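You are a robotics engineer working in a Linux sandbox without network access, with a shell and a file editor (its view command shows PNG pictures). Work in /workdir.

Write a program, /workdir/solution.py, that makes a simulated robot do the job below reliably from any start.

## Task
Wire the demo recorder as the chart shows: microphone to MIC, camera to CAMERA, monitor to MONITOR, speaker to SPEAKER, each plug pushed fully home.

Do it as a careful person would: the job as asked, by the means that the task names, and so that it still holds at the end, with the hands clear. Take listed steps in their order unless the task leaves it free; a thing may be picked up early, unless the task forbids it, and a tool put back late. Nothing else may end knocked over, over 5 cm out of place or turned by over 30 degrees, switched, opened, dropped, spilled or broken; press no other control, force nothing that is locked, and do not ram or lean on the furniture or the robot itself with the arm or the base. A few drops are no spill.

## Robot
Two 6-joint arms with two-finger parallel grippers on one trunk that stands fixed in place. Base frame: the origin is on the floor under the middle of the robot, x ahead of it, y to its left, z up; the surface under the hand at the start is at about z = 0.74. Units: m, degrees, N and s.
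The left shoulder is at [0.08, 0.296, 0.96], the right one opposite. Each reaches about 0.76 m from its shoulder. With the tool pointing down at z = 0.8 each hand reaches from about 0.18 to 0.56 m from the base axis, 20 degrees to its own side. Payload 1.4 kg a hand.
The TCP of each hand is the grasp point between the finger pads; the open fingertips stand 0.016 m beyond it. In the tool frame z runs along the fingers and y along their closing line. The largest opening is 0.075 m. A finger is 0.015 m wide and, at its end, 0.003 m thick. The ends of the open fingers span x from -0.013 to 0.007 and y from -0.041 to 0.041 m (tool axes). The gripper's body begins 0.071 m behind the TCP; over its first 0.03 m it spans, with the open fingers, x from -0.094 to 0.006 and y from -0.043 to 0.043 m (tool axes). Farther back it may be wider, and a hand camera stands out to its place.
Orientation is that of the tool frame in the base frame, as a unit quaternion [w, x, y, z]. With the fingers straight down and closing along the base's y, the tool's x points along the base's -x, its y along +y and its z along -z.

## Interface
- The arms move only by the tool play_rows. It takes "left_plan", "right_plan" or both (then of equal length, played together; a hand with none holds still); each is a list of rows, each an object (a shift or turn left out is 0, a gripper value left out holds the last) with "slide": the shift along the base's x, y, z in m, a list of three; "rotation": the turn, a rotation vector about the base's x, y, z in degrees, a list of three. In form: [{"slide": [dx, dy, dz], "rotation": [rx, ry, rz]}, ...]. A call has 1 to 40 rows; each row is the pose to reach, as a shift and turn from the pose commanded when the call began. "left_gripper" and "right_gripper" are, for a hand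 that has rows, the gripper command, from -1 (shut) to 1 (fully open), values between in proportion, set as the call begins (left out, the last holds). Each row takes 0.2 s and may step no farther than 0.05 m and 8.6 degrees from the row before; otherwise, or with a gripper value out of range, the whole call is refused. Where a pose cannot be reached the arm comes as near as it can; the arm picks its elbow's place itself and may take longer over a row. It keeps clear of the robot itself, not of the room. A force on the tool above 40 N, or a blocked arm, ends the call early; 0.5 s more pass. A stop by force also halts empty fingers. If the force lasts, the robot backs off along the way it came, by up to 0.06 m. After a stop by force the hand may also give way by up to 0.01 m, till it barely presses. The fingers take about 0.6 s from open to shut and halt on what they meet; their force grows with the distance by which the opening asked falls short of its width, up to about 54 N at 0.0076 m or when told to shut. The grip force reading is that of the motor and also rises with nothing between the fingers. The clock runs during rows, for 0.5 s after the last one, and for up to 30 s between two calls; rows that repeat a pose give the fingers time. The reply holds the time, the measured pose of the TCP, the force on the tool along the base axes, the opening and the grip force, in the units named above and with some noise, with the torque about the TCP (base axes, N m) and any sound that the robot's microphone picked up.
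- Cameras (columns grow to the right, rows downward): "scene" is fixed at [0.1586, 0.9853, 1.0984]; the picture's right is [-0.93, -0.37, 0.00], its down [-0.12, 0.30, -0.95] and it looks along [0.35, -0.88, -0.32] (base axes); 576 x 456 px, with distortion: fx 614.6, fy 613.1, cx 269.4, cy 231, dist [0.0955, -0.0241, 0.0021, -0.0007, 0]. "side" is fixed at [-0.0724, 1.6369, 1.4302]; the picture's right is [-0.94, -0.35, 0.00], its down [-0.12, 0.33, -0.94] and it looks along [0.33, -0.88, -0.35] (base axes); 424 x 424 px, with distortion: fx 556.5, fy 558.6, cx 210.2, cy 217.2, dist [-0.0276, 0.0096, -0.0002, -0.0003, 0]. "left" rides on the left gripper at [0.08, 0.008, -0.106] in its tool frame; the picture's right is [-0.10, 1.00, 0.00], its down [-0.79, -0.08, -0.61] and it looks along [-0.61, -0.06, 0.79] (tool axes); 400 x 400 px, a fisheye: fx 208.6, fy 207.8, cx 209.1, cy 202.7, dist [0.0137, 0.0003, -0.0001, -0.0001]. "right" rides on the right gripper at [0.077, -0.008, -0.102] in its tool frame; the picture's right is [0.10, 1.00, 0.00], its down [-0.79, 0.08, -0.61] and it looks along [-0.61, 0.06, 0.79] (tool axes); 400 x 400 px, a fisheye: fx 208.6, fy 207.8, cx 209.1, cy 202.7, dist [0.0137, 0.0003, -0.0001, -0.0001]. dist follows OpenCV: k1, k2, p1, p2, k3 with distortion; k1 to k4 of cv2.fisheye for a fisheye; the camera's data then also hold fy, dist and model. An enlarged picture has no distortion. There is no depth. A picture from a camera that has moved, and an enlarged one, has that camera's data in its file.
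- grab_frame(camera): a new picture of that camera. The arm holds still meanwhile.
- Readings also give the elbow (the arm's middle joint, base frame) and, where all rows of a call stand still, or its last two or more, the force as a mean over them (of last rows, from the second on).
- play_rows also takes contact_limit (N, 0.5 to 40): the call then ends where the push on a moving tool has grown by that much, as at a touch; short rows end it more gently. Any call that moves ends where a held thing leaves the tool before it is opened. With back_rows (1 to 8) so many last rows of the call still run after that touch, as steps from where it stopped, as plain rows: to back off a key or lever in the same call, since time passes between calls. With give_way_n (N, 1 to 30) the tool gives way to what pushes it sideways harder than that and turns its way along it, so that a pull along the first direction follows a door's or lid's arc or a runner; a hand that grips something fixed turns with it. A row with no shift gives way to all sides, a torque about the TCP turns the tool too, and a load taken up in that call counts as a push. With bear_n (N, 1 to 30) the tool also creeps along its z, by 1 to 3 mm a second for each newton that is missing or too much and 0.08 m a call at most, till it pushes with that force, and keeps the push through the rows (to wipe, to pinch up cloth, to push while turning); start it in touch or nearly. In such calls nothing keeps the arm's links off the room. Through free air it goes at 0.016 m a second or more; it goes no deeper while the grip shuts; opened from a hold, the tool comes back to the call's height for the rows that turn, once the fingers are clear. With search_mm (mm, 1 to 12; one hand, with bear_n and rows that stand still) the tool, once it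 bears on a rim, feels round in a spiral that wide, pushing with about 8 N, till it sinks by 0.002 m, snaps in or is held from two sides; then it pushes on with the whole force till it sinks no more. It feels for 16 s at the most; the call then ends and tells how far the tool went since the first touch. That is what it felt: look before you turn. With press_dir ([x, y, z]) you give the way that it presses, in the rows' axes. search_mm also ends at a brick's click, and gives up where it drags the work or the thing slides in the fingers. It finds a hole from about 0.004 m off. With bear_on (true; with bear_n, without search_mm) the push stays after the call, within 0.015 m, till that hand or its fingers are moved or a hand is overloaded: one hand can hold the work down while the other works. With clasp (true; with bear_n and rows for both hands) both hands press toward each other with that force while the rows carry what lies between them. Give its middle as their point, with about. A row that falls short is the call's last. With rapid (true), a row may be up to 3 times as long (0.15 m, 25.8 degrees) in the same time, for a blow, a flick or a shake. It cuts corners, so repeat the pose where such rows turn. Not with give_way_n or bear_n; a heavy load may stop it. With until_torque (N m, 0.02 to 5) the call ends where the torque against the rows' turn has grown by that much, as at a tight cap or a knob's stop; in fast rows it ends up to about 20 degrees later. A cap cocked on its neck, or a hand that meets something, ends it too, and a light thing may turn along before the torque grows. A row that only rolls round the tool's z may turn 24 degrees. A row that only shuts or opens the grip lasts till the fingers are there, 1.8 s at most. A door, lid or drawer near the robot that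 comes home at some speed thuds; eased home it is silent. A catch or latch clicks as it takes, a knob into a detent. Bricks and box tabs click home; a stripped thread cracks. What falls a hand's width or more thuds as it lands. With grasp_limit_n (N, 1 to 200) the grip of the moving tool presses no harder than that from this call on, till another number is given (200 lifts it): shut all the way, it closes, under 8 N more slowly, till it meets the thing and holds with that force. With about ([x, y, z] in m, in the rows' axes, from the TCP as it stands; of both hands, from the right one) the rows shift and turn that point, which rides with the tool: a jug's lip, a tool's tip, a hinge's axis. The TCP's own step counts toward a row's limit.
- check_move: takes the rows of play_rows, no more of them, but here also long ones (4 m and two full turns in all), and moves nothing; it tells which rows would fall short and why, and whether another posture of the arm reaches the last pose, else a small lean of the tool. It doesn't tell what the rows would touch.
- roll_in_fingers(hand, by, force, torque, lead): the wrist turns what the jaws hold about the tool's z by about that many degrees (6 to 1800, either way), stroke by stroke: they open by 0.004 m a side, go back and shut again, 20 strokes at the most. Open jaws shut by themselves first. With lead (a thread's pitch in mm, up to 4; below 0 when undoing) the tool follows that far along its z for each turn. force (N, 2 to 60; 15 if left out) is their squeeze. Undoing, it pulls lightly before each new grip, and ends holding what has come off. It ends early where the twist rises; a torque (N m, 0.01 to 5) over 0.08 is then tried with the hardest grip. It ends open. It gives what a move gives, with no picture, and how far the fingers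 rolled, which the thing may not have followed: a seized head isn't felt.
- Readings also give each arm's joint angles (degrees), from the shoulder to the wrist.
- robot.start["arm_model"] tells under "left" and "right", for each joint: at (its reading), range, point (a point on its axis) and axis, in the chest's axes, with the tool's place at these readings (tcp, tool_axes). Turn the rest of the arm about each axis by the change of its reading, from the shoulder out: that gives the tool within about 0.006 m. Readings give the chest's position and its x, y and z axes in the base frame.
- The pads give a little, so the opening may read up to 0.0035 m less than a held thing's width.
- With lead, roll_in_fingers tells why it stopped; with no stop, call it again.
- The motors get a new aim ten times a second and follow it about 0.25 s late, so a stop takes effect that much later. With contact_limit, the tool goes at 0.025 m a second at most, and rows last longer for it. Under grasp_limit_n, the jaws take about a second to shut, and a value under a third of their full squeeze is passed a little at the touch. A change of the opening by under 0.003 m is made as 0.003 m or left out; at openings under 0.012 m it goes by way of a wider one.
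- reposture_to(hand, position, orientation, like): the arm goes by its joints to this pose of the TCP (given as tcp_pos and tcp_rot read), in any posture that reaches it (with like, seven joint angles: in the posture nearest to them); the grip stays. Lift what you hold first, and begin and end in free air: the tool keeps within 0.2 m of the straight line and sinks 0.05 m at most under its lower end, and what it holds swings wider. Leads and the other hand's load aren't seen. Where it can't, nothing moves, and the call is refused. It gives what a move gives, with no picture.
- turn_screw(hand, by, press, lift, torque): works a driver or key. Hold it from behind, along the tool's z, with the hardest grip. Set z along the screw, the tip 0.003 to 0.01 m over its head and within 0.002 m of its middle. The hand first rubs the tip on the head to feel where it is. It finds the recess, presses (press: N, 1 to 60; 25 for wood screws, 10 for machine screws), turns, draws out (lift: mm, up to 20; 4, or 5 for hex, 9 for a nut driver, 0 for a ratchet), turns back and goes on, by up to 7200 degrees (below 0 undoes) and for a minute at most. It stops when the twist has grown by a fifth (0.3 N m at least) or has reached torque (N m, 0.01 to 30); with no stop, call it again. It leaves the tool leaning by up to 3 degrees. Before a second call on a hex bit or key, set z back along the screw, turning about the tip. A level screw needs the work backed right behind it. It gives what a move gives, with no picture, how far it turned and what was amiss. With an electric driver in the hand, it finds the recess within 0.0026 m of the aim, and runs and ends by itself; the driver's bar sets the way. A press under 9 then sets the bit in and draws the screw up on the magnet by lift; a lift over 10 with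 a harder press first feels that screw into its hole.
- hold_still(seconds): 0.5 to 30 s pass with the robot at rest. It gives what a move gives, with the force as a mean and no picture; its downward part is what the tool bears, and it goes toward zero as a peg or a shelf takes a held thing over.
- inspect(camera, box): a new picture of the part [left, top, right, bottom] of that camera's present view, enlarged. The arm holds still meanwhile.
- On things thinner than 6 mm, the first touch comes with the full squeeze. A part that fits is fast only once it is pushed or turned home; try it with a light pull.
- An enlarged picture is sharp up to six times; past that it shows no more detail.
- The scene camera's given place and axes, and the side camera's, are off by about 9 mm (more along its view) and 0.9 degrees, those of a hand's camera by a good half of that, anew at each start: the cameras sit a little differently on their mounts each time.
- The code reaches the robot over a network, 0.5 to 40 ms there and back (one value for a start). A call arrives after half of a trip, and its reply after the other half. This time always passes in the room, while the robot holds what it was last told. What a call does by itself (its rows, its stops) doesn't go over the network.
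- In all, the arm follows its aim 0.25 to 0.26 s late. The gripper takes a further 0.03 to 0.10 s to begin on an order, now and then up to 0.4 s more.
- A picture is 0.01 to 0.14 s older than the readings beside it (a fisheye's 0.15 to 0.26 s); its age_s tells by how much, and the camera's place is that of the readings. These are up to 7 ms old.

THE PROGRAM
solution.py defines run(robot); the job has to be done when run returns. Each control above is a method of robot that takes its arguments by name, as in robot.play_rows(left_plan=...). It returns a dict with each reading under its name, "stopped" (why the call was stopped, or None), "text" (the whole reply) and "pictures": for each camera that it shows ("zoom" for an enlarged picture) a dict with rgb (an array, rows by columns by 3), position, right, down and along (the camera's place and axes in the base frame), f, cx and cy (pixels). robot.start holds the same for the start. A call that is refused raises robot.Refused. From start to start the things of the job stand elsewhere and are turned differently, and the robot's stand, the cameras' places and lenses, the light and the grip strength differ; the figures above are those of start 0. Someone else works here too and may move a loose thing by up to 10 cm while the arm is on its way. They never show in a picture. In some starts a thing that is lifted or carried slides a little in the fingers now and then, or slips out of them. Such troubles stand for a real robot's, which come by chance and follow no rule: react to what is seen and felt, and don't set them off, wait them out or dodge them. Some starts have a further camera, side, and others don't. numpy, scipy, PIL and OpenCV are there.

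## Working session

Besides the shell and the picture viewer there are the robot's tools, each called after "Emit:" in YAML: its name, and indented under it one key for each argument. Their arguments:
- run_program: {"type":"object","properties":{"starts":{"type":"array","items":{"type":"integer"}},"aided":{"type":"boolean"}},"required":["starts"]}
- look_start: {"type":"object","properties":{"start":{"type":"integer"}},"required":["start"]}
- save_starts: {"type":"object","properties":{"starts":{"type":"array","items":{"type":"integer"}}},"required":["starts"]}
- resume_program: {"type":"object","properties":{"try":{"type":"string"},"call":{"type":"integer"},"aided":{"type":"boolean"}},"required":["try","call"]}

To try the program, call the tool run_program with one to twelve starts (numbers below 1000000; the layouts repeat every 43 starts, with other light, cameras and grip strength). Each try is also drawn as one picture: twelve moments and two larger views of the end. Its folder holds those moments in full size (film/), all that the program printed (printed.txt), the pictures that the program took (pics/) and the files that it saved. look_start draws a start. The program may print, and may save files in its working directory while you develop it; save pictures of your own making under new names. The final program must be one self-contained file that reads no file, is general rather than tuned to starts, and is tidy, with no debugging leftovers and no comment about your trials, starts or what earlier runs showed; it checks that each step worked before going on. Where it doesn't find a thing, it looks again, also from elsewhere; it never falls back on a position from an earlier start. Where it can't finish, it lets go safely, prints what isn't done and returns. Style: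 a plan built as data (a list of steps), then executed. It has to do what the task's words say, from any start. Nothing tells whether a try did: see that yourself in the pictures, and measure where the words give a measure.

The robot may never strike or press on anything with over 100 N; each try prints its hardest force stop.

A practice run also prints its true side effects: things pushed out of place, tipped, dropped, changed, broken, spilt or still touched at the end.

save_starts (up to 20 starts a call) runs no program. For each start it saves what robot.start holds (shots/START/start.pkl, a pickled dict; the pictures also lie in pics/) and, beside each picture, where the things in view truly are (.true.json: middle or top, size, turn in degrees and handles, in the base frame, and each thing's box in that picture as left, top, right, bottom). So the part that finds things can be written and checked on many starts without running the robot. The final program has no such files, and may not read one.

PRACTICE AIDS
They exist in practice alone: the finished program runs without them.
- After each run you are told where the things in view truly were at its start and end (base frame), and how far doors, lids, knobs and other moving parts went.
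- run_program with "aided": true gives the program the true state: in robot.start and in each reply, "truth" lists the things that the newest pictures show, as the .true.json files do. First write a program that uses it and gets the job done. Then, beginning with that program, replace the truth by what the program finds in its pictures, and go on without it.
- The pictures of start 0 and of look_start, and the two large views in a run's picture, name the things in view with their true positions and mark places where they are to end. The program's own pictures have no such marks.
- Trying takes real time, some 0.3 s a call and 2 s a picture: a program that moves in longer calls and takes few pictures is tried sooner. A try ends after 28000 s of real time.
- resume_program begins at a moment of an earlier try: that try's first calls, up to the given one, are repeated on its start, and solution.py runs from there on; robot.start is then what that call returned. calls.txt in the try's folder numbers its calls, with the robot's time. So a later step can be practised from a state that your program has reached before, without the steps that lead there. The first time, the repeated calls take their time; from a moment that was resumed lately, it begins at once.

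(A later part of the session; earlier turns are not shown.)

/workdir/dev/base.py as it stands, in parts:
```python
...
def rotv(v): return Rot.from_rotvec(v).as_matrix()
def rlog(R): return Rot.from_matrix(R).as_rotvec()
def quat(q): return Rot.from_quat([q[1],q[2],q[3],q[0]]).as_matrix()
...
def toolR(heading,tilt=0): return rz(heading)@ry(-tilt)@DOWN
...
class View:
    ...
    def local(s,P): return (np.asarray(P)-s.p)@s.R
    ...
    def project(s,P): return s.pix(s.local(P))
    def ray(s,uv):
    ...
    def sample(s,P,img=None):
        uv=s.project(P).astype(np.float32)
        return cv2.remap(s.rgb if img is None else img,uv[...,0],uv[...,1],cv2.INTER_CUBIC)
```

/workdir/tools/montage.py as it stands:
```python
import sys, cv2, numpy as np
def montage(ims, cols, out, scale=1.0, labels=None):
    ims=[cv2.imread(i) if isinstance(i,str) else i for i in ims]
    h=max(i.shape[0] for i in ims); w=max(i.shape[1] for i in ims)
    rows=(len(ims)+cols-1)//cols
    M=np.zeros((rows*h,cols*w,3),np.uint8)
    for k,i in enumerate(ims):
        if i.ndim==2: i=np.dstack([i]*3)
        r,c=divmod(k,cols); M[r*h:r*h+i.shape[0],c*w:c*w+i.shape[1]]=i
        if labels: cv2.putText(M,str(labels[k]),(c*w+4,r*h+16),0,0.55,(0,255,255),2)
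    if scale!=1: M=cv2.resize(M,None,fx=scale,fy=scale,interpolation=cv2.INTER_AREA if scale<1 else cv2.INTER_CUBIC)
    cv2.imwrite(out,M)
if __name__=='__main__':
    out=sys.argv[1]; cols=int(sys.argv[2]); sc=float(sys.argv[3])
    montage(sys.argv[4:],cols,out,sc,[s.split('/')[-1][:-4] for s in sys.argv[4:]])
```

View /workdir/out/m1.png

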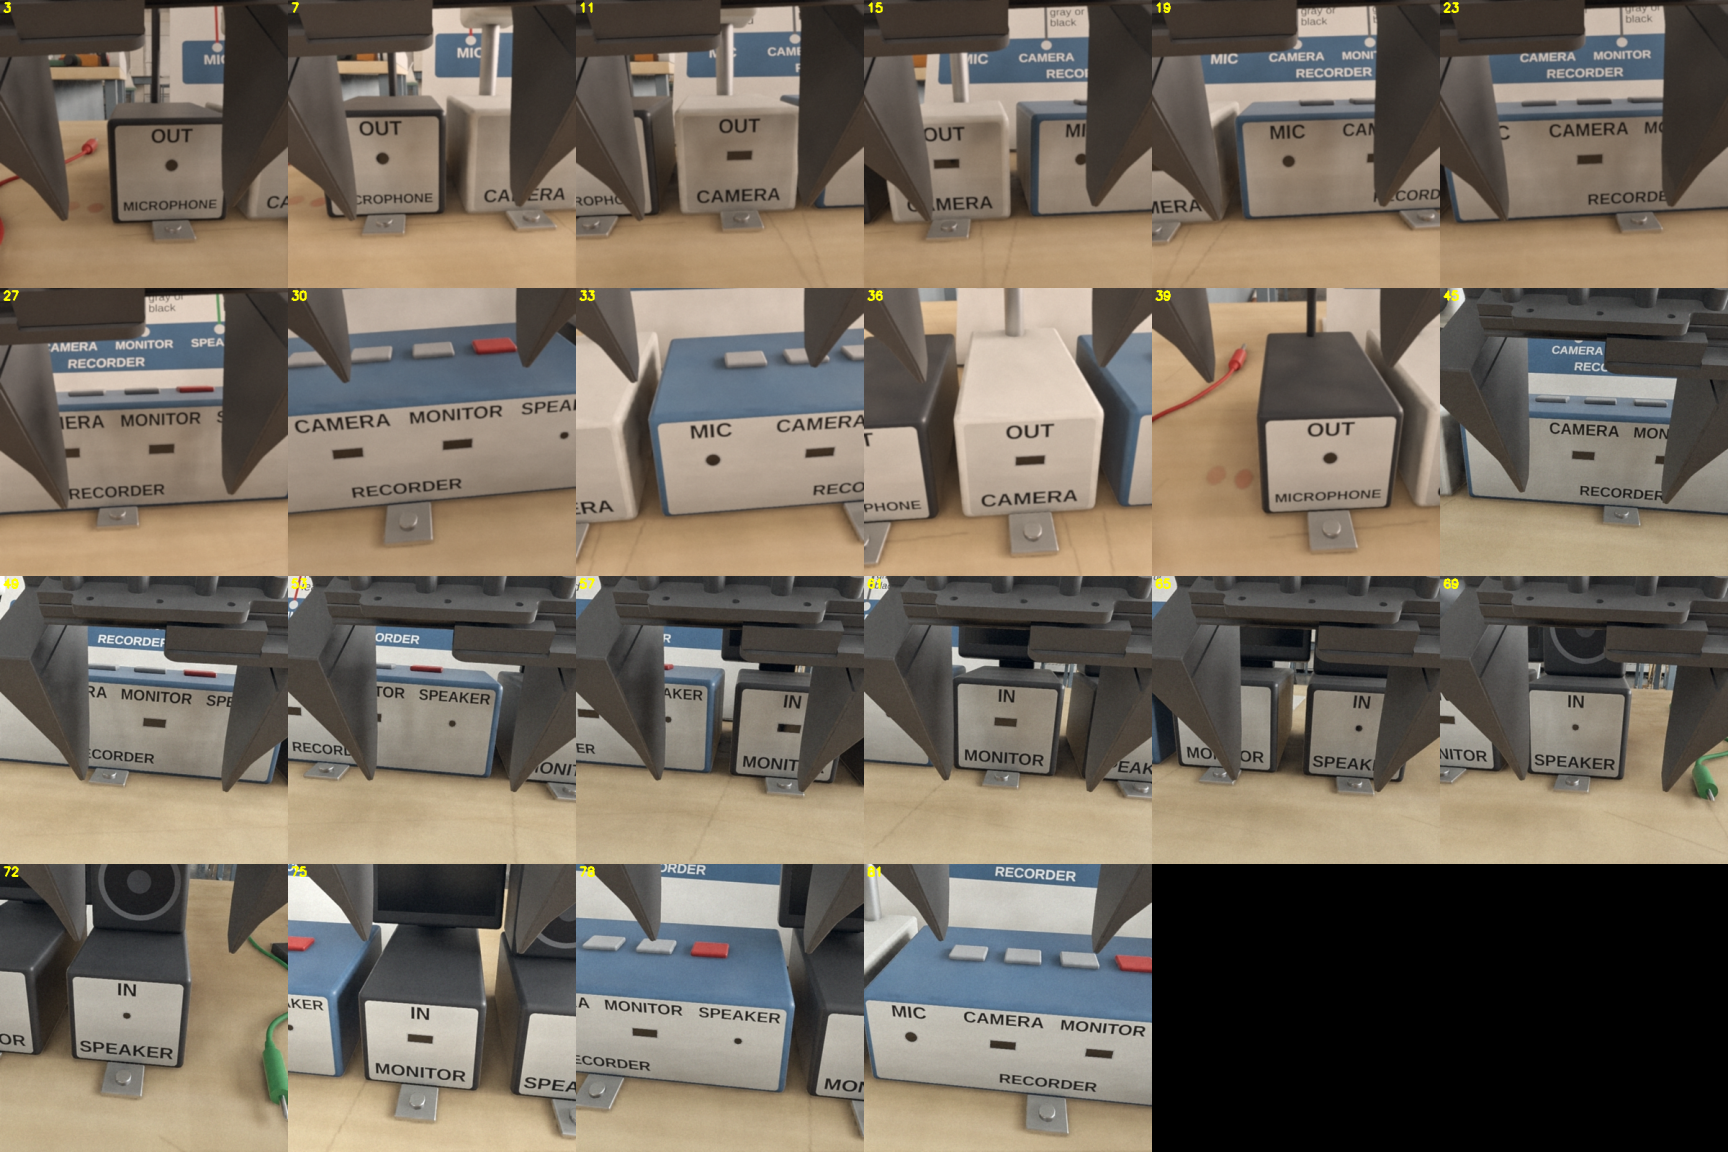

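```bash
cd /workdir; python3 - <<'E'
import sys; sys.path.insert(0,'dev'); sys.path.insert(0,'tools')
from base import *
from montage import montage
ims=[];lab=[]
for s in (0,43,86,1,2,3):
  d=pickle.load(open(f'shots/{s}/start.pkl','rb'))
  for h in ('left','right'):
    v=View(d['pictures'][h]); p=np.array(d[h+'_tcp_pos']); R=quat(d[h+'_tcp_rot'])
    print(s,h,np.round((v.p-p)@R,4),np.round(v.R[:,2]@R,3),np.round(v.R[:,0]@R,3))
    im=cv2.resize(v.rgb[150:400,40:380,::-1],None,fx=1.25,fy=1.25,interpolation=cv2.INTER_CUBIC)
    for q in ([0.007,0.039,0.016],[0.007,-0.039,0.016],[0.006,0.043,-0.071],[0.006,-0.043,-0.071]):
        uv=(v.project(p+R@np.array(q))-[40,150]+.5)*1.25
        cv2.circle(im,tuple(int(x) for x in uv),2,(0,0,255),-1)
    ims.append(im); lab.append(f'{s}{h}')
montage(ims,4,'out/m1.png',1,lab)
E
```

```text
0 left [ 0.0792  0.0071 -0.106 ] [-0.61  -0.058  0.791] [-0.096  0.995 -0.001]
0 right [ 0.0764 -0.0071 -0.1034] [-0.61   0.059  0.79 ] [0.097 0.995 0.   ]
43 left [ 0.0799  0.0072 -0.1061] [-0.61 -0.06  0.79] [-0.097  0.995  0.001]
43 right [ 0.0791 -0.0074 -0.1075] [-0.61   0.058  0.79 ] [0.095 0.995 0.001]
86 left [ 0.0797  0.0082 -0.1061] [-0.611 -0.06   0.789] [-0.097  0.995  0.001]
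86 right [ 0.0797 -0.008  -0.1072] [-0.611  0.061  0.79 ] [ 0.098  0.995 -0.001]
1 left [ 0.0792  0.0083 -0.1062] [-0.61 -0.06  0.79] [-0.097  0.995  0.001]
1 right [ 0.0797 -0.0078 -0.1075] [-0.61  0.06  0.79] [ 0.098  0.995 -0.   ]
2 left [ 0.0788  0.0079 -0.1062] [-0.607 -0.06   0.792] [-0.099  0.995 -0.   ]
2 right [ 0.0795 -0.0077 -0.107 ] [-0.609  0.061  0.791] [ 0.098  0.995 -0.002]
3 left [ 0.0794  0.0076 -0.1062] [-0.611 -0.06   0.79 ] [-0.097  0.995  0.001]
3 right [ 0.0792 -0.0081 -0.1072] [-0.609  0.061  0.791] [ 0.099  0.995 -0.   ]
```

View /workdir/out/m1.png

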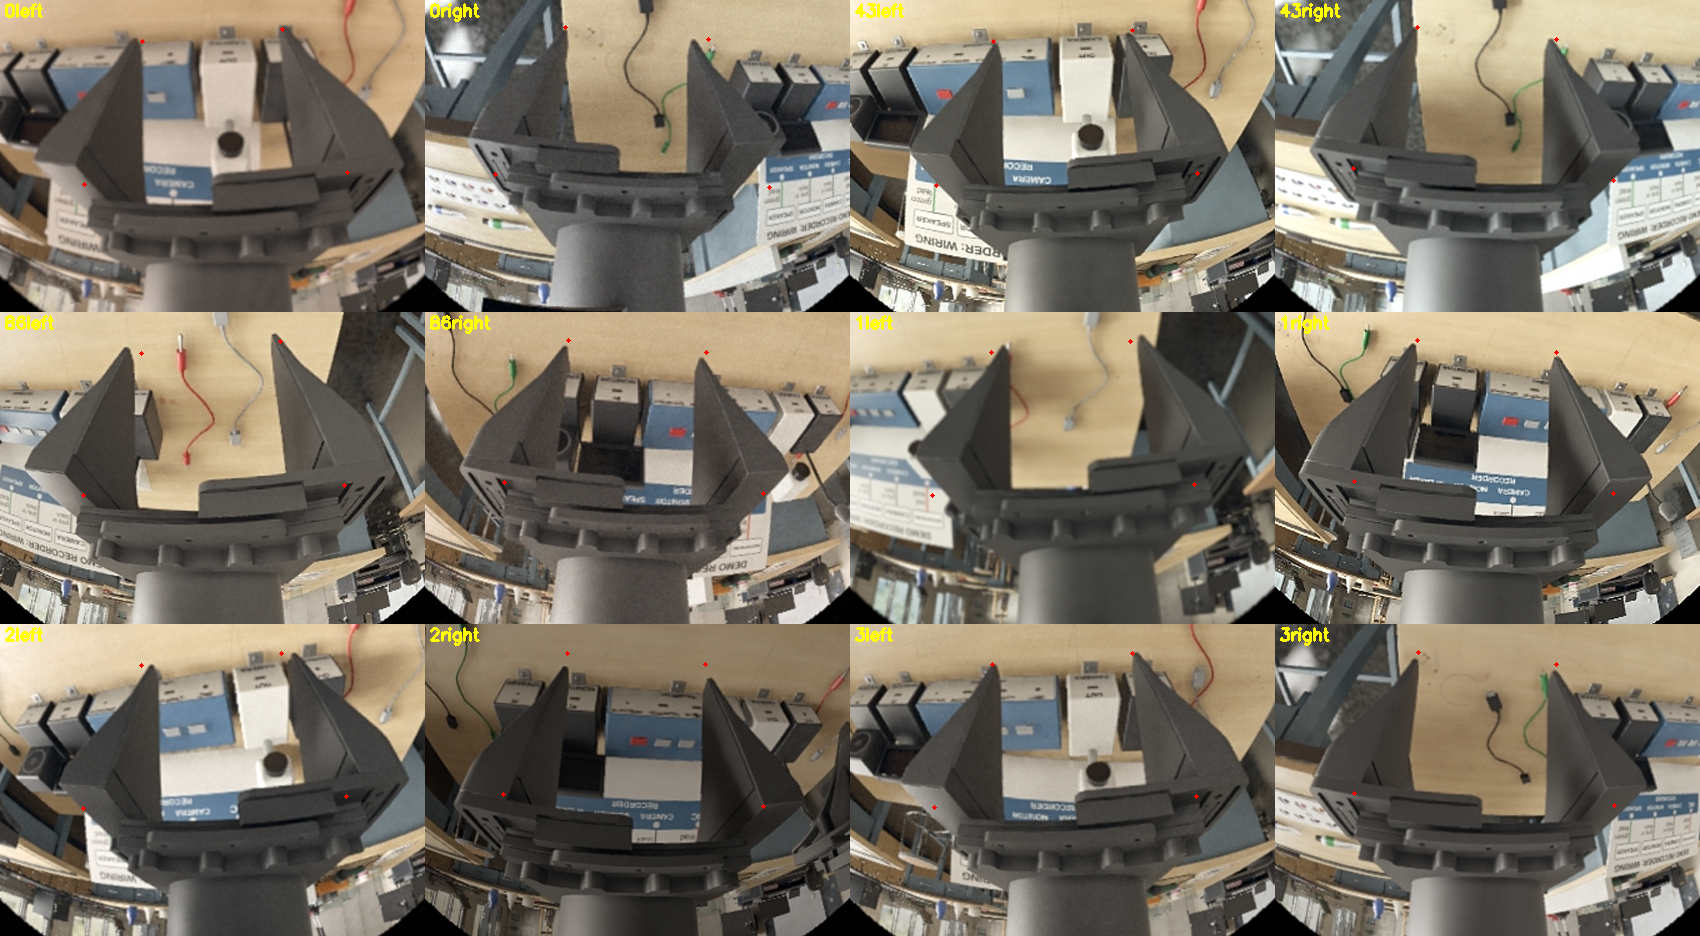

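```bash
cd /workdir; cat > dev/map1.py <<'E'
import sys; sys.path.insert(0,'dev'); sys.path.insert(0,'tools')
from base import *
from montage import montage
L=pickle.load(open('runs/006_start0/log.pkl','rb'))
Z=[(i,e[2],View(e[1]['pictures']['zoom'])) for i,e in enumerate(L) if e[0]=='zoom']
def rect(v,x0,y0=0.40,y1=-0.26,z0=0.83,z1=0.71,px=0.0004):
    Zz,Y=np.meshgrid(np.arange(z0,z1,-px),np.arange(y0,y1,-px),indexing='ij')
    return v.sample(np.dstack([0*Y+x0,Y,Zz]))
ims=[rect(v,0.465)[...,::-1].copy() for i,h,v in Z if i in(3,11,19,36,30,53,75)]
montage(ims,1,'out/m1.png',0.7)
E
python3 dev/map1.py
```

```text
(no output)
```

View /workdir/out/m1.png

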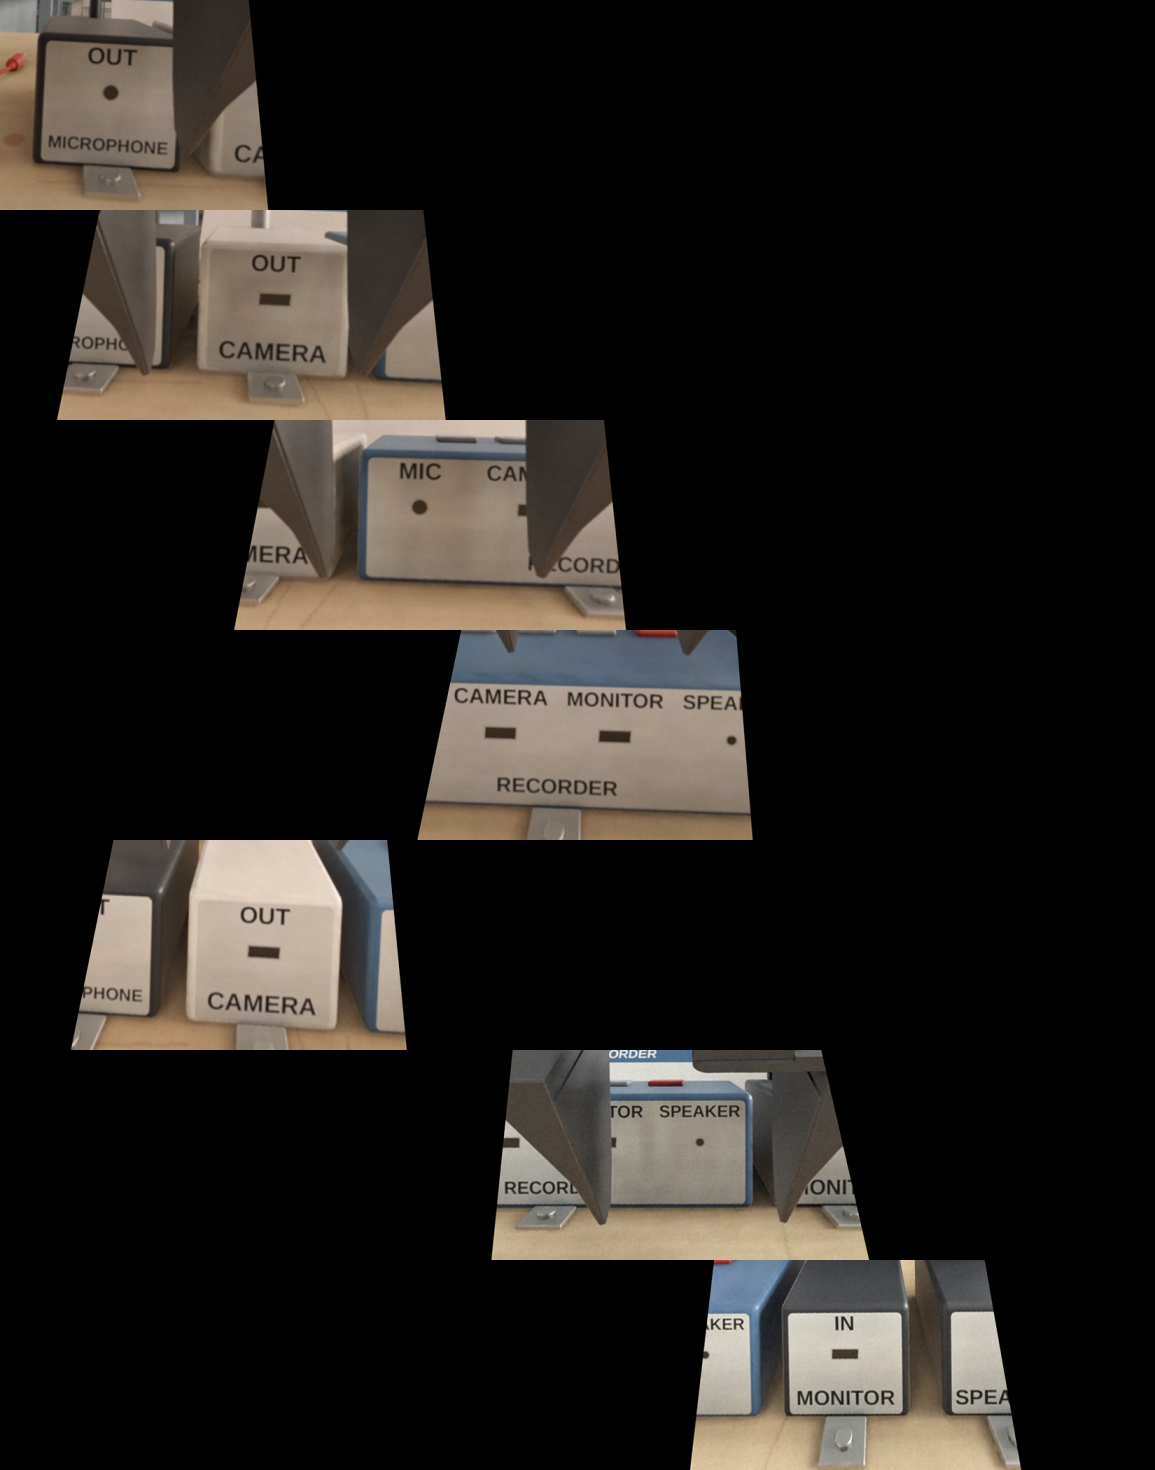

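```bash
cd /workdir; cat > dev/map2.py <<'E'
import sys; sys.path.insert(0,'dev'); sys.path.insert(0,'tools')
from base import *
from montage import montage
from scipy.optimize import least_squares
from scipy.spatial import cKDTree
import copy
L=pickle.load(open('runs/006_start0/log.pkl','rb'))
Z=[(i,e[2],View(e[1]['pictures']['zoom'])) for i,e in enumerate(L) if e[0]=='zoom']
X0=0.46; PX=0.0002
def onx(v,uv):
    d=v.ray(uv); return (v.p+d*((X0-v.p[0])/d[...,:1]))[...,1:]
def blobs(v):
    c=onx(v,np.array([[200,200.]]))[0]
    Zz,Y=np.meshgrid(np.arange(0.825,0.72,-PX),np.arange(c[0]+0.11,c[0]-0.11,-PX),indexing='ij')
    P=np.dstack([0*Y+X0,Y,Zz]); im=v.sample(P); g=im.astype(np.float32).mean(2)
    bg=cv2.morphologyEx(cv2.GaussianBlur(g,(0,0),1.5),cv2.MORPH_CLOSE,np.ones((45,45)))
    d=1-g/(bg+1e-3); m=((d>0.36)&(bg>70)).astype(np.uint8)
    n,lab,st,cen=cv2.connectedComponentsWithStats(m); out=[]
    for k in range(1,n):
        x,y,w,h,a=st[k]
        if a<80 or h<15 or h>60 or w>110 or a>3500: continue
        mm=(lab==k).astype(np.uint8); ring=cv2.dilate(mm,np.ones((13,13)))-cv2.dilate(mm,np.ones((7,7)))
        r=im[ring>0].astype(float); med=np.median(r,0)
        if (med.max()-med.min())/med.max()>0.27 or np.percentile(r.mean(1),35)<0.8*bg[y+h//2,x+w//2] or r.min()<3: continue
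        p=np.array([X0,Y[0,0]-cen[k][0]*PX,Zz[0,0]-cen[k][1]*PX])
        out.append((*v.project(p),w*PX,h*PX,a*PX*PX))
    return np.array(out).reshape(-1,5)
def posed(v,x):
    w=copy.copy(v); w.p=v.p+x[:3]; w.R=rotv(x[3:])@v.R; return w
order=[3,2,39,7,6,11,10,36,15,14,33,19,18,23,22,30,27,26,81,45,44,49,48,78,53,52,57,56,75,61,60,65,64,72,69,68]
V={i:v for i,h,v in Z}; H={i:h for i,h,v in Z}
x={}; MAP=np.zeros((0,2)); FEAT=np.zeros((0,3)); obs={}
for i in order:
    v=V[i]; x0=np.zeros(6)
    for it in range(3):
        w=posed(v,x0); B=blobs(w); p=onx(w,B[:,:2])
        if not len(MAP): idx=np.full(len(B),-1); break
        T=cKDTree(MAP)
        if it==0:
            best=(-1,)
            for s in np.arange(0.8,1.25,0.02):
              for sy in (0.94,1,1.06):
                for a in np.radians([-4,-2,0,2,4]):
                  q=(p-p.mean(0))@np.array([[np.cos(a),np.sin(a)],[-np.sin(a),np.cos(a)]])*[s,s*sy]+p.mean(0)
                  D=(MAP[None]-q[:,None]); ok=(np.abs(D)<0.03).all(2)&(np.abs(np.log(FEAT[None,:,2]/(B[:,None,4]*s*s)))<0.3)
                  D=D[ok]
                  if not len(D): continue
                  dd,j=T.query(q[None]+D[:,None]); sc=(np.exp(-(dd/0.0012)**2)*np.exp(-(np.log(FEAT[j,2]/(B[None,:,4]*s*s))/0.3)**2)).sum(1); k=sc.argmax()
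                  if sc[k]>best[0]: best=(sc[k],q+D[k])
            dd,idx=T.query(best[1]); idx[dd>0.002]=-1
        else:
            dd,idx=T.query(p); idx[dd>0.0012]=-1
        ok=idx>=0; P=np.c_[np.full(ok.sum(),X0),MAP[idx[ok]]]
        x0=least_squares(lambda x:np.r_[(posed(v,x).project(P)-B[ok,:2]).ravel(),x[:3]/0.03,x[3:]/0.05],x0,loss='soft_l1',f_scale=0.5).x
    x[i]=x0; p=onx(posed(v,x0),B[:,:2])
    print(i,len(B),(idx>=0).sum(),np.round(x0[:3]*1000,1),np.round(np.degrees(x0[3:]),1),flush=True)
    for k in np.where(idx<0)[0]:
        idx[k]=len(MAP); MAP=np.vstack([MAP,p[k]]); FEAT=np.vstack([FEAT,B[k,2:]])
    obs[i]=(idx,B[:,:2])
pickle.dump((x,MAP,FEAT,obs),open('out/map2.pkl','wb'))
E
time python3 dev/map2.py
```

```text
3 16 0 [0. 0. 0.] [0. 0. 0.]
2 12 12 [-0.3  0.  -0.3] [ 0.  -0.1 -0. ]
39 14 14 [ 3.  -7.4 11.1] [0.2 0.8 1.1]
7 17 12 [-2.6 -3.  -4.8] [ 0.5 -0.4  0.2]
6 11 11 [-3.6 -4.4 -6.9] [ 0.6 -1.1  0.6]
11 19 7 [-4.5 -8.6 -5.2] [1.1 0.2 0.4]
10 7 7 [-3.9 -8.  -5.3] [1.1 0.2 0.1]
36 14 14 [  1.7 -19.2   7.7] [1.3 1.5 1.3]
15 13 8 [ -6.  -14.9  -9.8] [ 1.8 -0.1  0.5]
14 4 4 [ -5.8 -15.3  -9. ] [1.9 0.1 0.5]
33 16 5 [ -4.1 -33.5  -1. ] [2.3 0.3 1.5]
19 16 10 [ -7.9 -24.3 -15.8] [ 2.4 -0.9  1.3]
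18 1 1 [ -5.7 -26.7 -14.7] [ 0.   0.4 -0.5]
23 18 11 [ -5.5 -27.1 -20.9] [ 2.9 -1.1  0. ]
22 12 12 [ -6.1 -28.1 -22.2] [ 2.9 -1.5  0.3]
30 28 11 [ 0.6  3.  -7.2] [ 0.8  1.2 -1.9]
27 23 19 [  3.8  24.3 -10.4] [ 1.3  2.8 -6.2]
26 17 17 [ 4.8 24.  -9.4] [ 1.4  3.2 -6.2]
81 27 23 [-21.2  -0.3   8.5] [ 1.8  1.5 -2.5]
45 22 17 [-23.8  11.9   2.1] [ 2.1  2.4 -5.2]
44 15 15 [-24.2  13.    1.6] [ 2.1  2.3 -5.5]
49 21 16 [-34.6  12.2  -8.4] [ 2.7  0.5 -5.9]
48 16 16 [-34.2  21.3  -6.4] [ 2.3  1.  -8.3]
78 26 20 [-40.1 -19.7   3.9] [ 2.8 -0.9 -1.9]
53 20 13 [-44.1  -5.4 -15.8] [ 3.9 -0.9 -3.7]
52 10 10 [-44.8  -8.5 -13.6] [ 3.7 -0.3 -2.9]
57 13 5 [-46.7 -29.6 -14.6] [ 4.   0.2 -0.1]
56 11 9 [-46.3 -32.4 -14.2] [4.1 0.4 0.6]
75 15 3 [-35.8 -28.1   2.4] [ 1.9  0.3 -1.2]
61 13 9 [-41.2 -21.4 -19.5] [ 1.8 -1.  -1.2]
60 10 10 [-46.2 -21.5 -32.6] [ 1.9 -4.3 -1.3]
65 12 3 [ 17.  -15.6 -36.2] [ 2.2  0.3 -1.2]
64 8 3 [ 36.  29. -42.] [-1.   0.3 -0.1]
72 11 2 [ 21.5  14.5 -10.4] [ 1.8 -0.5 -0.6]
69 17 11 [28.9 16.7 -3.2] [ 2.2 -2.8 -1.1]
68 12 11 [28.7 17.5 -3.2] [ 2.2 -2.8 -1.4]/workdir/dev/map2.py:24: RuntimeWarning: invalid value encountered in scalar divide
  if (med.max()-med.min())/med.max()>0.27 or np.percentile(r.mean(1),35)<0.8*bg[y+h//2,x+w//2] or r.min()<3: continue

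real	0m10.592s
user	0m10.661s
sys	0m0.700s
```

```bash
cd /workdir; cat dev/base.py > solution.py
cat >> solution.py <<'E'
LOG=[]
def run(robot):
    last=dict(robot.start)
    cmd={h:[np.array(last[h+'_tcp_pos']),toolR(0)] for h in('left','right')}
    def move(h,p,R,**k):
        p0,R0=cmd[h]; d=np.array(p)-p0; w=np.degrees(rlog(R@R0.T))
        n=max(2,int(np.ceil(max(np.linalg.norm(d)/0.03,np.linalg.norm(w)/6))))
        rows=[dict(slide=list(d*(i+1)/n),rotation=list(w*(i+1)/n)) for i in range(n)]
        r=robot.play_rows(**{h+'_plan':rows+rows[-1:]*3},**k)
        cmd[h]=[np.array(p,float),R]
        last.update(r); LOG.append(('move',r,h,cmd[h]))
    def pic(h):
        r=robot.grab_frame(camera=h); LOG.append(('pic',r,h)); return View(r['pictures'][h])
    def zoom(h,box):
        r=robot.inspect(camera=h,box=box); LOG.append(('zoom',r,h))
    rng=np.random.default_rng(0)
    for h,ys in (('left',[0.27,0.16,0.05]),('right',[0.10,-0.08])):
        if h=='right': move(h,[0.3,-0.1,0.95],toolR(0,30))
        for k,y in enumerate(ys):
            move(h,[0.43,y,0.875] if k%2 else [0.40,y,0.865],toolR(0,42))
            v=pic(h)
            for yy in np.arange(0.34,-0.16,-0.06):
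                P=np.array([[0.46,yy+a,z] for a in(-.04,.04) for z in(0.73,0.815)])
                uv=v.project(P); c=(uv.min(0)+uv.max(0))/2; r=max(22,(uv.max(0)-uv.min(0)).max()/2)
                if abs(yy-y)<0.27: zoom(h,[int(c[0]-r),int(c[1]-r),int(c[0]+r),int(c[1]+r)])
        s=1 if h=='left' else -1
        for k in range(24):
            p=[rng.uniform(0.26,0.38),s*rng.uniform(0.0,0.42),rng.uniform(0.80,0.92)]
            move(h,p,toolR(rng.uniform(-60,60),rng.uniform(10,35))); pic(h)
        move(h,[0.3,0.42 if h=='left' else -0.4,0.95],toolR(0,30))
    pickle.dump(LOG,open('log.pkl','wb'))
E
```

```text
(no output)
```

Emit:
run_program:
  starts: [0,43]
  aided: true

```text
start 0: the program crashed; ended at 5 s after 11 calls; force stops 0; side effects: none; picture: runs/007_start0/film.png
truly, at the start (base frame, m): red microphone lead middle [0.521, 0.453, 0.744]; red microphone plug middle [0.376, 0.438, 0.747], turned 86.0 degrees; red microphone plug middle [0.663, 0.417, 0.747], turned -94.0 degrees; grey video lead middle [0.442, 0.537, 0.743]; grey video plug middle [0.312, 0.5, 0.746], turned 95.0 degrees; grey video plug middle [0.578, 0.524, 0.746], turned -85.0 degrees; black video lead middle [0.49, -0.385, 0.743]; black video plug middle [0.354, -0.389, 0.746], turned 102.0 degrees; black video plug middle [0.615, -0.332, 0.746], turned -78.0 degrees; green speaker lead middle [0.576, -0.308, 0.743]; green speaker plug middle [0.447, -0.268, 0.746], turned 83.0 degrees; green speaker plug middle [0.716, -0.303, 0.746], turned -97.0 degrees; wiring chart middle [0.717, 0.096, 0.873], turned -96.0 degrees
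truly, at the end (base frame, m): red microphone lead middle [0.521, 0.453, 0.744]; red microphone plug middle [0.376, 0.438, 0.747], turned 86.0 degrees; red microphone plug middle [0.663, 0.417, 0.747], turned -94.0 degrees; grey video lead middle [0.442, 0.537, 0.743]; grey video plug middle [0.312, 0.5, 0.746], turned 95.0 degrees; grey video plug middle [0.578, 0.524, 0.746], turned -85.0 degrees; black video lead middle [0.49, -0.385, 0.743]; black video plug middle [0.354, -0.389, 0.746], turned 102.0 degrees; black video plug middle [0.615, -0.332, 0.746], turned -78.0 degrees; green speaker lead middle [0.576, -0.308, 0.743]; green speaker plug middle [0.447, -0.268, 0.746], turned 83.0 degrees; green speaker plug middle [0.716, -0.303, 0.746], turned -97.0 degrees; wiring chart middle [0.717, 0.096, 0.873], turned -96.0 degrees
Traceback (most recent call last):
  File "solution.py", line 95, in run
    if abs(yy-y)<0.27: zoom(h,[int(c[0]-r),int(c[1]-r),int(c[0]+r),int(c[1]+r)])
                       ~~~~^^^^^^^^^^^^^^^^^^^^^^^^^^^^^^^^^^^^^^^^^^^^^^^^^^^^^
  File "solution.py", line 85, in zoom
    r=robot.inspect(camera=h,box=box); LOG.append(('zoom',r,h))
Refused: 402 is not a number from 0 to 400

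start 43: the program crashed; ended at 5 s after 11 calls; force stops 0; side effects: none; picture: runs/007_start43/film.png
truly, at the start (base frame, m): red microphone lead middle [0.521, 0.453, 0.744]; red microphone plug middle [0.376, 0.438, 0.747], turned 86.0 degrees; red microphone plug middle [0.663, 0.417, 0.747], turned -94.0 degrees; grey video lead middle [0.442, 0.537, 0.743]; grey video plug middle [0.312, 0.5, 0.746], turned 95.0 degrees; grey video plug middle [0.578, 0.524, 0.746], turned -85.0 degrees; black video lead middle [0.49, -0.385, 0.743]; black video plug middle [0.354, -0.389, 0.746], turned 102.0 degrees; black video plug middle [0.615, -0.332, 0.746], turned -78.0 degrees; green speaker lead middle [0.576, -0.308, 0.743]; green speaker plug middle [0.447, -0.268, 0.746], turned 83.0 degrees; green speaker plug middle [0.716, -0.303, 0.746], turned -97.0 degrees; wiring chart middle [0.717, 0.096, 0.873], turned -96.0 degrees
truly, at the end (base frame, m): red microphone lead middle [0.521, 0.453, 0.744]; red microphone plug middle [0.376, 0.438, 0.747], turned 86.0 degrees; red microphone plug middle [0.663, 0.417, 0.747], turned -94.0 degrees; grey video lead middle [0.442, 0.537, 0.743]; grey video plug middle [0.312, 0.5, 0.746], turned 95.0 degrees; grey video plug middle [0.578, 0.524, 0.746], turned -85.0 degrees; black video lead middle [0.49, -0.385, 0.743]; black video plug middle [0.354, -0.389, 0.746], turned 102.0 degrees; black video plug middle [0.615, -0.332, 0.746], turned -78.0 degrees; green speaker lead middle [0.576, -0.308, 0.743]; green speaker plug middle [0.447, -0.268, 0.746], turned 83.0 degrees; green speaker plug middle [0.716, -0.303, 0.746], turned -97.0 degrees; wiring chart middle [0.717, 0.096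, 0.873], turned -96.0 degrees
Traceback (most recent call last):
  File "solution.py", line 95, in run
    if abs(yy-y)<0.27: zoom(h,[int(c[0]-r),int(c[1]-r),int(c[0]+r),int(c[1]+r)])
                       ~~~~^^^^^^^^^^^^^^^^^^^^^^^^^^^^^^^^^^^^^^^^^^^^^^^^^^^^^
  File "solution.py", line 85, in zoom
    r=robot.inspect(camera=h,box=box); LOG.append(('zoom',r,h))
Refused: 402 is not a number from 0 to 400
```

```bash
cd /workdir; sed -i 's/if abs(yy-y)<0.27: zoom/if abs(yy-y)<0.27 and c.max()+r<399 and c.min()>r: zoom/' solution.py
```

```text
(no output)
```

Emit:
run_program:
  starts: [0,43]
  aided: true

```text
start 0: the program ran to its end; ended at 170 s after 140 calls; force stops 0; side effects: none; picture: runs/008_start0/film.png
truly, at the start (base frame, m): red microphone lead middle [0.521, 0.453, 0.744]; red microphone plug middle [0.376, 0.438, 0.747], turned 86.0 degrees; red microphone plug middle [0.663, 0.417, 0.747], turned -94.0 degrees; grey video lead middle [0.442, 0.537, 0.743]; grey video plug middle [0.312, 0.5, 0.746], turned 95.0 degrees; grey video plug middle [0.578, 0.524, 0.746], turned -85.0 degrees; black video lead middle [0.49, -0.385, 0.743]; black video plug middle [0.354, -0.389, 0.746], turned 102.0 degrees; black video plug middle [0.615, -0.332, 0.746], turned -78.0 degrees; green speaker lead middle [0.576, -0.308, 0.743]; green speaker plug middle [0.447, -0.268, 0.746], turned 83.0 degrees; green speaker plug middle [0.716, -0.303, 0.746], turned -97.0 degrees; wiring chart middle [0.717, 0.096, 0.873], turned -96.0 degrees
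truly, at the end (base frame, m): red microphone lead middle [0.521, 0.453, 0.744]; red microphone plug middle [0.376, 0.438, 0.747], turned 86.0 degrees; red microphone plug middle [0.663, 0.417, 0.747], turned -94.0 degrees; grey video lead middle [0.442, 0.537, 0.743]; grey video plug middle [0.312, 0.5, 0.746], turned 95.0 degrees; grey video plug middle [0.578, 0.524, 0.746], turned -85.0 degrees; black video lead middle [0.49, -0.385, 0.743]; black video plug middle [0.354, -0.389, 0.746], turned 102.0 degrees; black video plug middle [0.615, -0.332, 0.746], turned -78.0 degrees; green speaker lead middle [0.576, -0.308, 0.743]; green speaker plug middle [0.447, -0.268, 0.746], turned 83.0 degrees; green speaker plug middle [0.716, -0.303, 0.746], turned -97.0 degrees

start 43: the program ran to its end; ended at 171 s after 140 calls; force stops 0; side effects: none; picture: runs/008_start43/film.png
truly, at the start (base frame, m): red microphone lead middle [0.521, 0.453, 0.744]; red microphone plug middle [0.376, 0.438, 0.747], turned 86.0 degrees; red microphone plug middle [0.663, 0.417, 0.747], turned -94.0 degrees; grey video lead middle [0.442, 0.537, 0.743]; grey video plug middle [0.312, 0.5, 0.746], turned 95.0 degrees; grey video plug middle [0.578, 0.524, 0.746], turned -85.0 degrees; black video lead middle [0.49, -0.385, 0.743]; black video plug middle [0.354, -0.389, 0.746], turned 102.0 degrees; black video plug middle [0.615, -0.332, 0.746], turned -78.0 degrees; green speaker lead middle [0.576, -0.308, 0.743]; green speaker plug middle [0.447, -0.268, 0.746], turned 83.0 degrees; green speaker plug middle [0.716, -0.303, 0.746], turned -97.0 degrees; wiring chart middle [0.717, 0.096, 0.873], turned -96.0 degrees
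truly, at the end (base frame, m): red microphone lead middle [0.521, 0.453, 0.744]; red microphone plug middle [0.376, 0.438, 0.747], turned 86.0 degrees; red microphone plug middle [0.663, 0.417, 0.747], turned -94.0 degrees; grey video lead middle [0.442, 0.537, 0.743]; grey video plug middle [0.312, 0.5, 0.746], turned 95.0 degrees; grey video plug middle [0.578, 0.524, 0.746], turned -85.0 degrees; black video lead middle [0.49, -0.385, 0.743]; black video plug middle [0.354, -0.389, 0.746], turned 102.0 degrees; black video plug middle [0.615, -0.332, 0.746], turned -78.0 degrees; green speaker lead middle [0.576, -0.308, 0.743]; green speaker plug middle [0.447, -0.268, 0.746], turned 83.0 degrees; green speaker plug middle [0.716, -0.303, 0.746], turned -97.0 degrees
```

```bash
cd /workdir; cat > dev/map3.py <<'E'
import sys; sys.path.insert(0,'dev'); sys.path.insert(0,'tools')
from base import *
from montage import montage
from scipy.optimize import least_squares
from scipy.spatial import cKDTree
import copy
def panos():
    out=[]
    for run in ('008_start0','008_start43'):
        L=pickle.load(open(f'runs/{run}/log.pkl','rb'))
        for i,e in enumerate(L):
            if e[0]=='pic' and i+1<len(L) and L[i+1][0]=='zoom':
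                zs=[]; j=i+1
                while L[j][0]=='zoom': zs.append(View(L[j][1]['pictures']['zoom'])); j+=1
                out.append((run,e[2],View(e[1]['pictures'][e[2]]),zs))
    return out
def posed(v,x):
    w=copy.copy(v); w.p=v.p+x[:3]; w.R=rotv(x[3:])@v.R; return w
def mosaic(zs,x,P):
    acc=np.zeros(P.shape); W=np.zeros(P.shape[:2])
    for v in zs:
        w=posed(v,x); uv=w.project(P); d=np.clip(np.minimum(uv,399-uv).min(-1)-3,0,None)**3
        acc+=w.sample(P)*d[...,None]; W+=d
    return (acc/(W[...,None]+1e-9)).astype(np.uint8)
if __name__=='__main__':
    px=0.0004
    Zz,Y=np.meshgrid(np.arange(0.83,0.72,-px),np.arange(0.42,-0.24,-px),indexing='ij'); P=np.dstack([0*Y+0.465,Y,Zz])
    montage([mosaic(zs,np.zeros(6),P)[...,::-1].copy() for _,_,_,zs in panos()[:5]],1,'out/m1.png',0.8)
E
python3 dev/map3.py
```

```text
(no output)
```

View /workdir/out/m1.png

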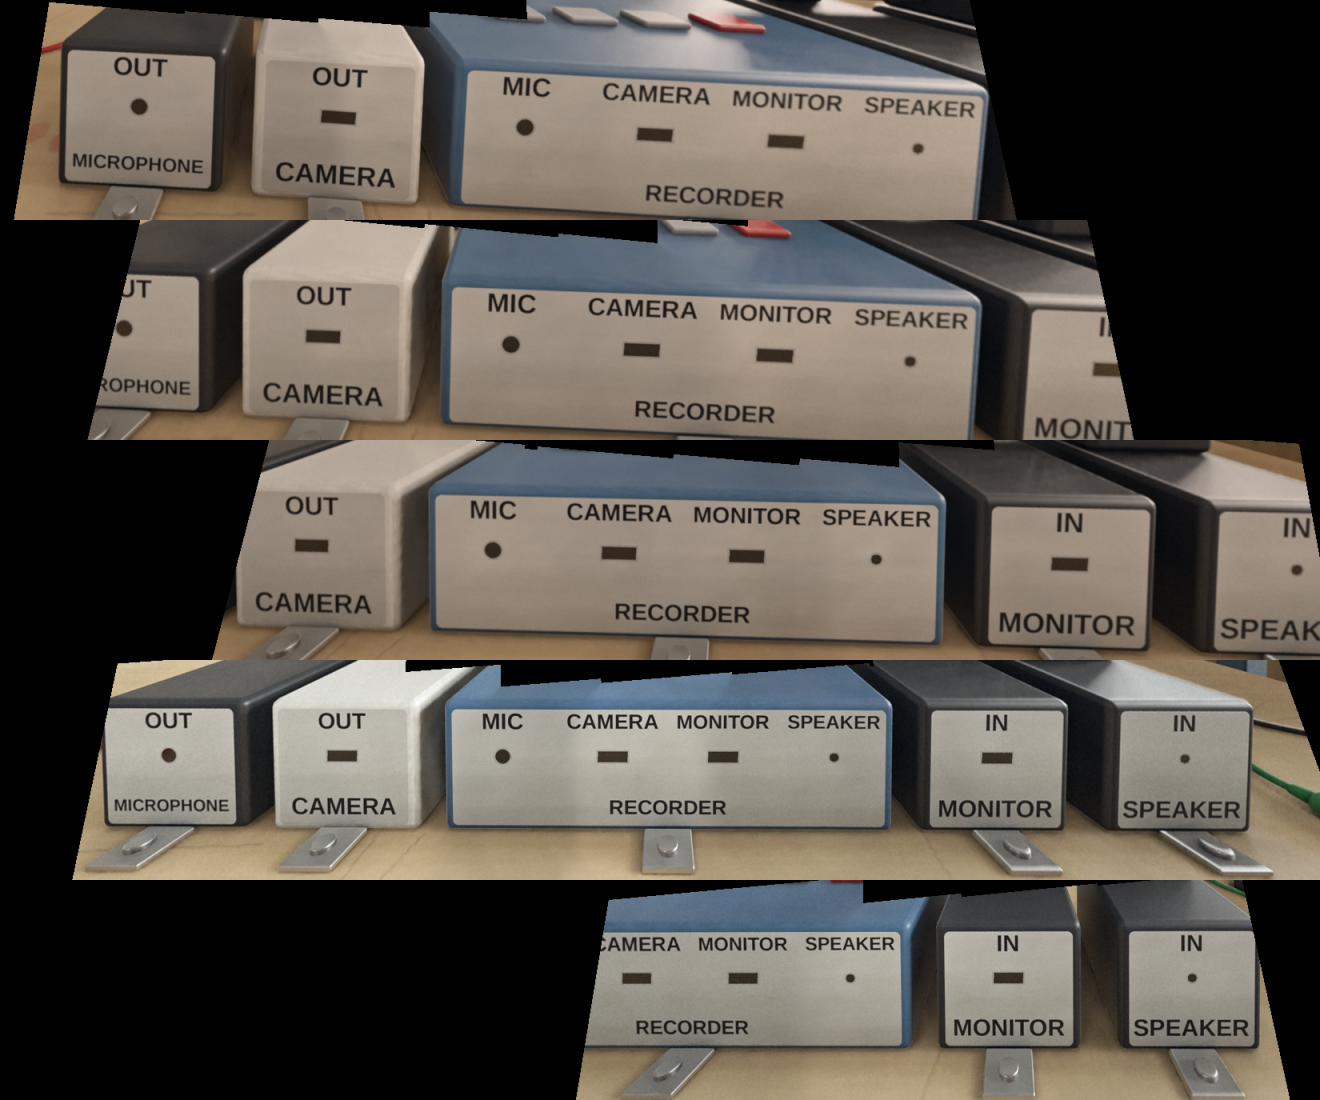

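```bash
cd /workdir; cat > dev/map4.py <<'E'
import sys; sys.path.insert(0,'dev')
from map3 import *
np.set_printoptions(suppress=True,linewidth=150)
PX=0.0002; X0=0.465
Zz,Y=np.meshgrid(np.arange(0.83,0.71,-PX),np.arange(0.44,-0.28,-PX),indexing='ij'); P=np.dstack([0*Y+X0,Y,Zz])
def blobs(im):
    g=im.astype(np.float32).mean(2)
    bg=cv2.morphologyEx(cv2.GaussianBlur(g,(0,0),1.5),cv2.MORPH_CLOSE,np.ones((45,45)))
    d=1-g/(bg+1e-3); m=((d>0.38)&(bg>60)).astype(np.uint8)
    n,lab,st,cen=cv2.connectedComponentsWithStats(m); out=[]
    for k in range(1,n):
        x,y,w,h,a=st[k]
        if a<80 or h<15 or h>60 or w>110 or a>3500 or x<9 or y<9: continue
        sl=np.s_[y-8:y+h+8,x-8:x+w+8]
        mm=(lab[sl]==k).astype(np.uint8); ring=cv2.dilate(mm,np.ones((13,13)))-cv2.dilate(mm,np.ones((7,7)))
        r=im[sl][ring>0].astype(float); med=np.median(r,0)+1e-3
        if (med.max()-med.min())/med.max()>0.27 or np.percentile(r.mean(1),35)<0.8*bg[y+h//2,x+w//2] or r.min()<3: continue
        out.append((Y[0,0]-cen[k][0]*PX,Zz[0,0]-cen[k][1]*PX,w*PX,h*PX,a*PX*PX))
    return np.array(out)
PA=panos()
B=blobs(mosaic(PA[3][3],np.zeros(6),P)); MAP=B[:,:2].copy(); FEAT=B[:,2:]
X=[np.zeros(6) for _ in PA]; OBS=[None]*len(PA)
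def match(k,first):
    zs=PA[k][3]; v=zs[0]
    for it in range(3 if first else 1):
        B=blobs(mosaic(zs,X[k],P)); p=B[:,:2]; T=cKDTree(MAP)
        ray=posed(v,X[k]).local(np.c_[np.full(len(p),X0),p]); ray/=np.linalg.norm(ray,axis=1)[:,None]
        if first and it==0:
            best=(-1,); c=np.array([v.p[1],0.775]); near=np.abs(p[:,0]-c[0])<0.1
            for s in np.arange(0.76,1.3,0.02):
              for sy in (0.94,1,1.06):
                for a in np.radians([-4,-2,0,2,4]):
                  q=(p[near]-c)@np.array([[np.cos(a),np.sin(a)],[-np.sin(a),np.cos(a)]])*[s,s*sy]+c
                  D=(MAP[None]-q[:,None]); D=D[(np.abs(D)<0.03).all(2)&(np.abs(np.log(FEAT[None,:,2]/(B[near][:,None,4]*s*s)))<0.3)]
                  dd,j=T.query(q[None]+D[:,None]); sc=(np.exp(-(dd/0.0012)**2)*np.exp(-(np.log(FEAT[j,2]/(B[near][None,:,4]*s*s))/0.3)**2)).sum(1); m=sc.argmax()
                  if sc[m]>best[0]: best=(sc[m],q+D[m])
            dd,j=T.query(best[1]); j[dd>0.002]=-1; idx=np.full(len(p),-1); idx[near]=j
        else:
            dd,idx=T.query(p); idx[dd>(0.002 if first else 0.0007)]=-1
        ok=idx>=0
        def res(x):
            q=posed(v,x).local(np.c_[np.full(ok.sum(),X0),MAP[idx[ok]]]); return np.r_[2000*(q/np.linalg.norm(q,axis=1)[:,None]-ray[ok]).ravel(),x[:3]/0.03,x[3:]/0.05]
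        X[k]=least_squares(res,X[k],loss='soft_l1').x
    OBS[k]=(idx[ok],ray[ok])
for rnd in range(2):
    for k in range(len(PA)): match(k,rnd==0)
    n=len(MAP)
    def res(z):
        M=np.c_[np.full(n,X0),z[:2*n].reshape(-1,2)]; r=[]
        for k,(idx,ray) in enumerate(OBS):
            x=z[2*n+6*k:][:6]; q=posed(PA[k][3][0],x).local(M[idx]); r+= [2000*(q/np.linalg.norm(q,axis=1)[:,None]-ray).ravel(),x[:3]/0.03,x[3:]/0.05]
        return np.concatenate(r+[(z[:2*n]-MAP.ravel())/0.3])
    s=least_squares(res,np.r_[MAP.ravel(),np.ravel(X)],loss='soft_l1',max_nfev=40,x_scale='jac'); MAP=s.x[:2*n].reshape(-1,2); X=list(s.x[2*n:].reshape(-1,6))
    print('rms',np.sqrt(np.mean(s.fun**2)),[len(o[0]) for o in OBS])
sock=np.where(np.abs(MAP[:,1]-np.median(MAP[FEAT[:,2]>6e-5,1]))<0.006)[0]; sock=sock[np.argsort(-MAP[sock,0])]
print(np.round(1000*np.c_[MAP[sock]-MAP[sock].mean(0),FEAT[sock,:2]],2))
pickle.dump((X,MAP,FEAT,sock),open('out/map4.pkl','wb'))
E
time python3 dev/map4.py
```

```text
rms 0.869790485749906 [39, 56, 62, 79, 50, 37, 68, 65, 78, 46]
rms 0.4866784239847723 [25, 57, 62, 79, 50, 24, 67, 65, 76, 46]
[[ 264.98    3.74    7.4     7.2 ]
 [ 172.55    2.48   14.8     5.4 ]
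 [  87.6     1.26    7.4     7.2 ]
 [  29.6     0.46   15.      5.6 ]
 [ -28.37   -0.35   15.2     5.6 ]
 [ -86.41   -1.21    4.6     4.4 ]
 [-171.29   -2.45   15.4     5.6 ]
 [-268.67   -3.93    4.6     4.4 ]]
real	1m11.523s
user	1m6.803s
sys	0m8.703s
```

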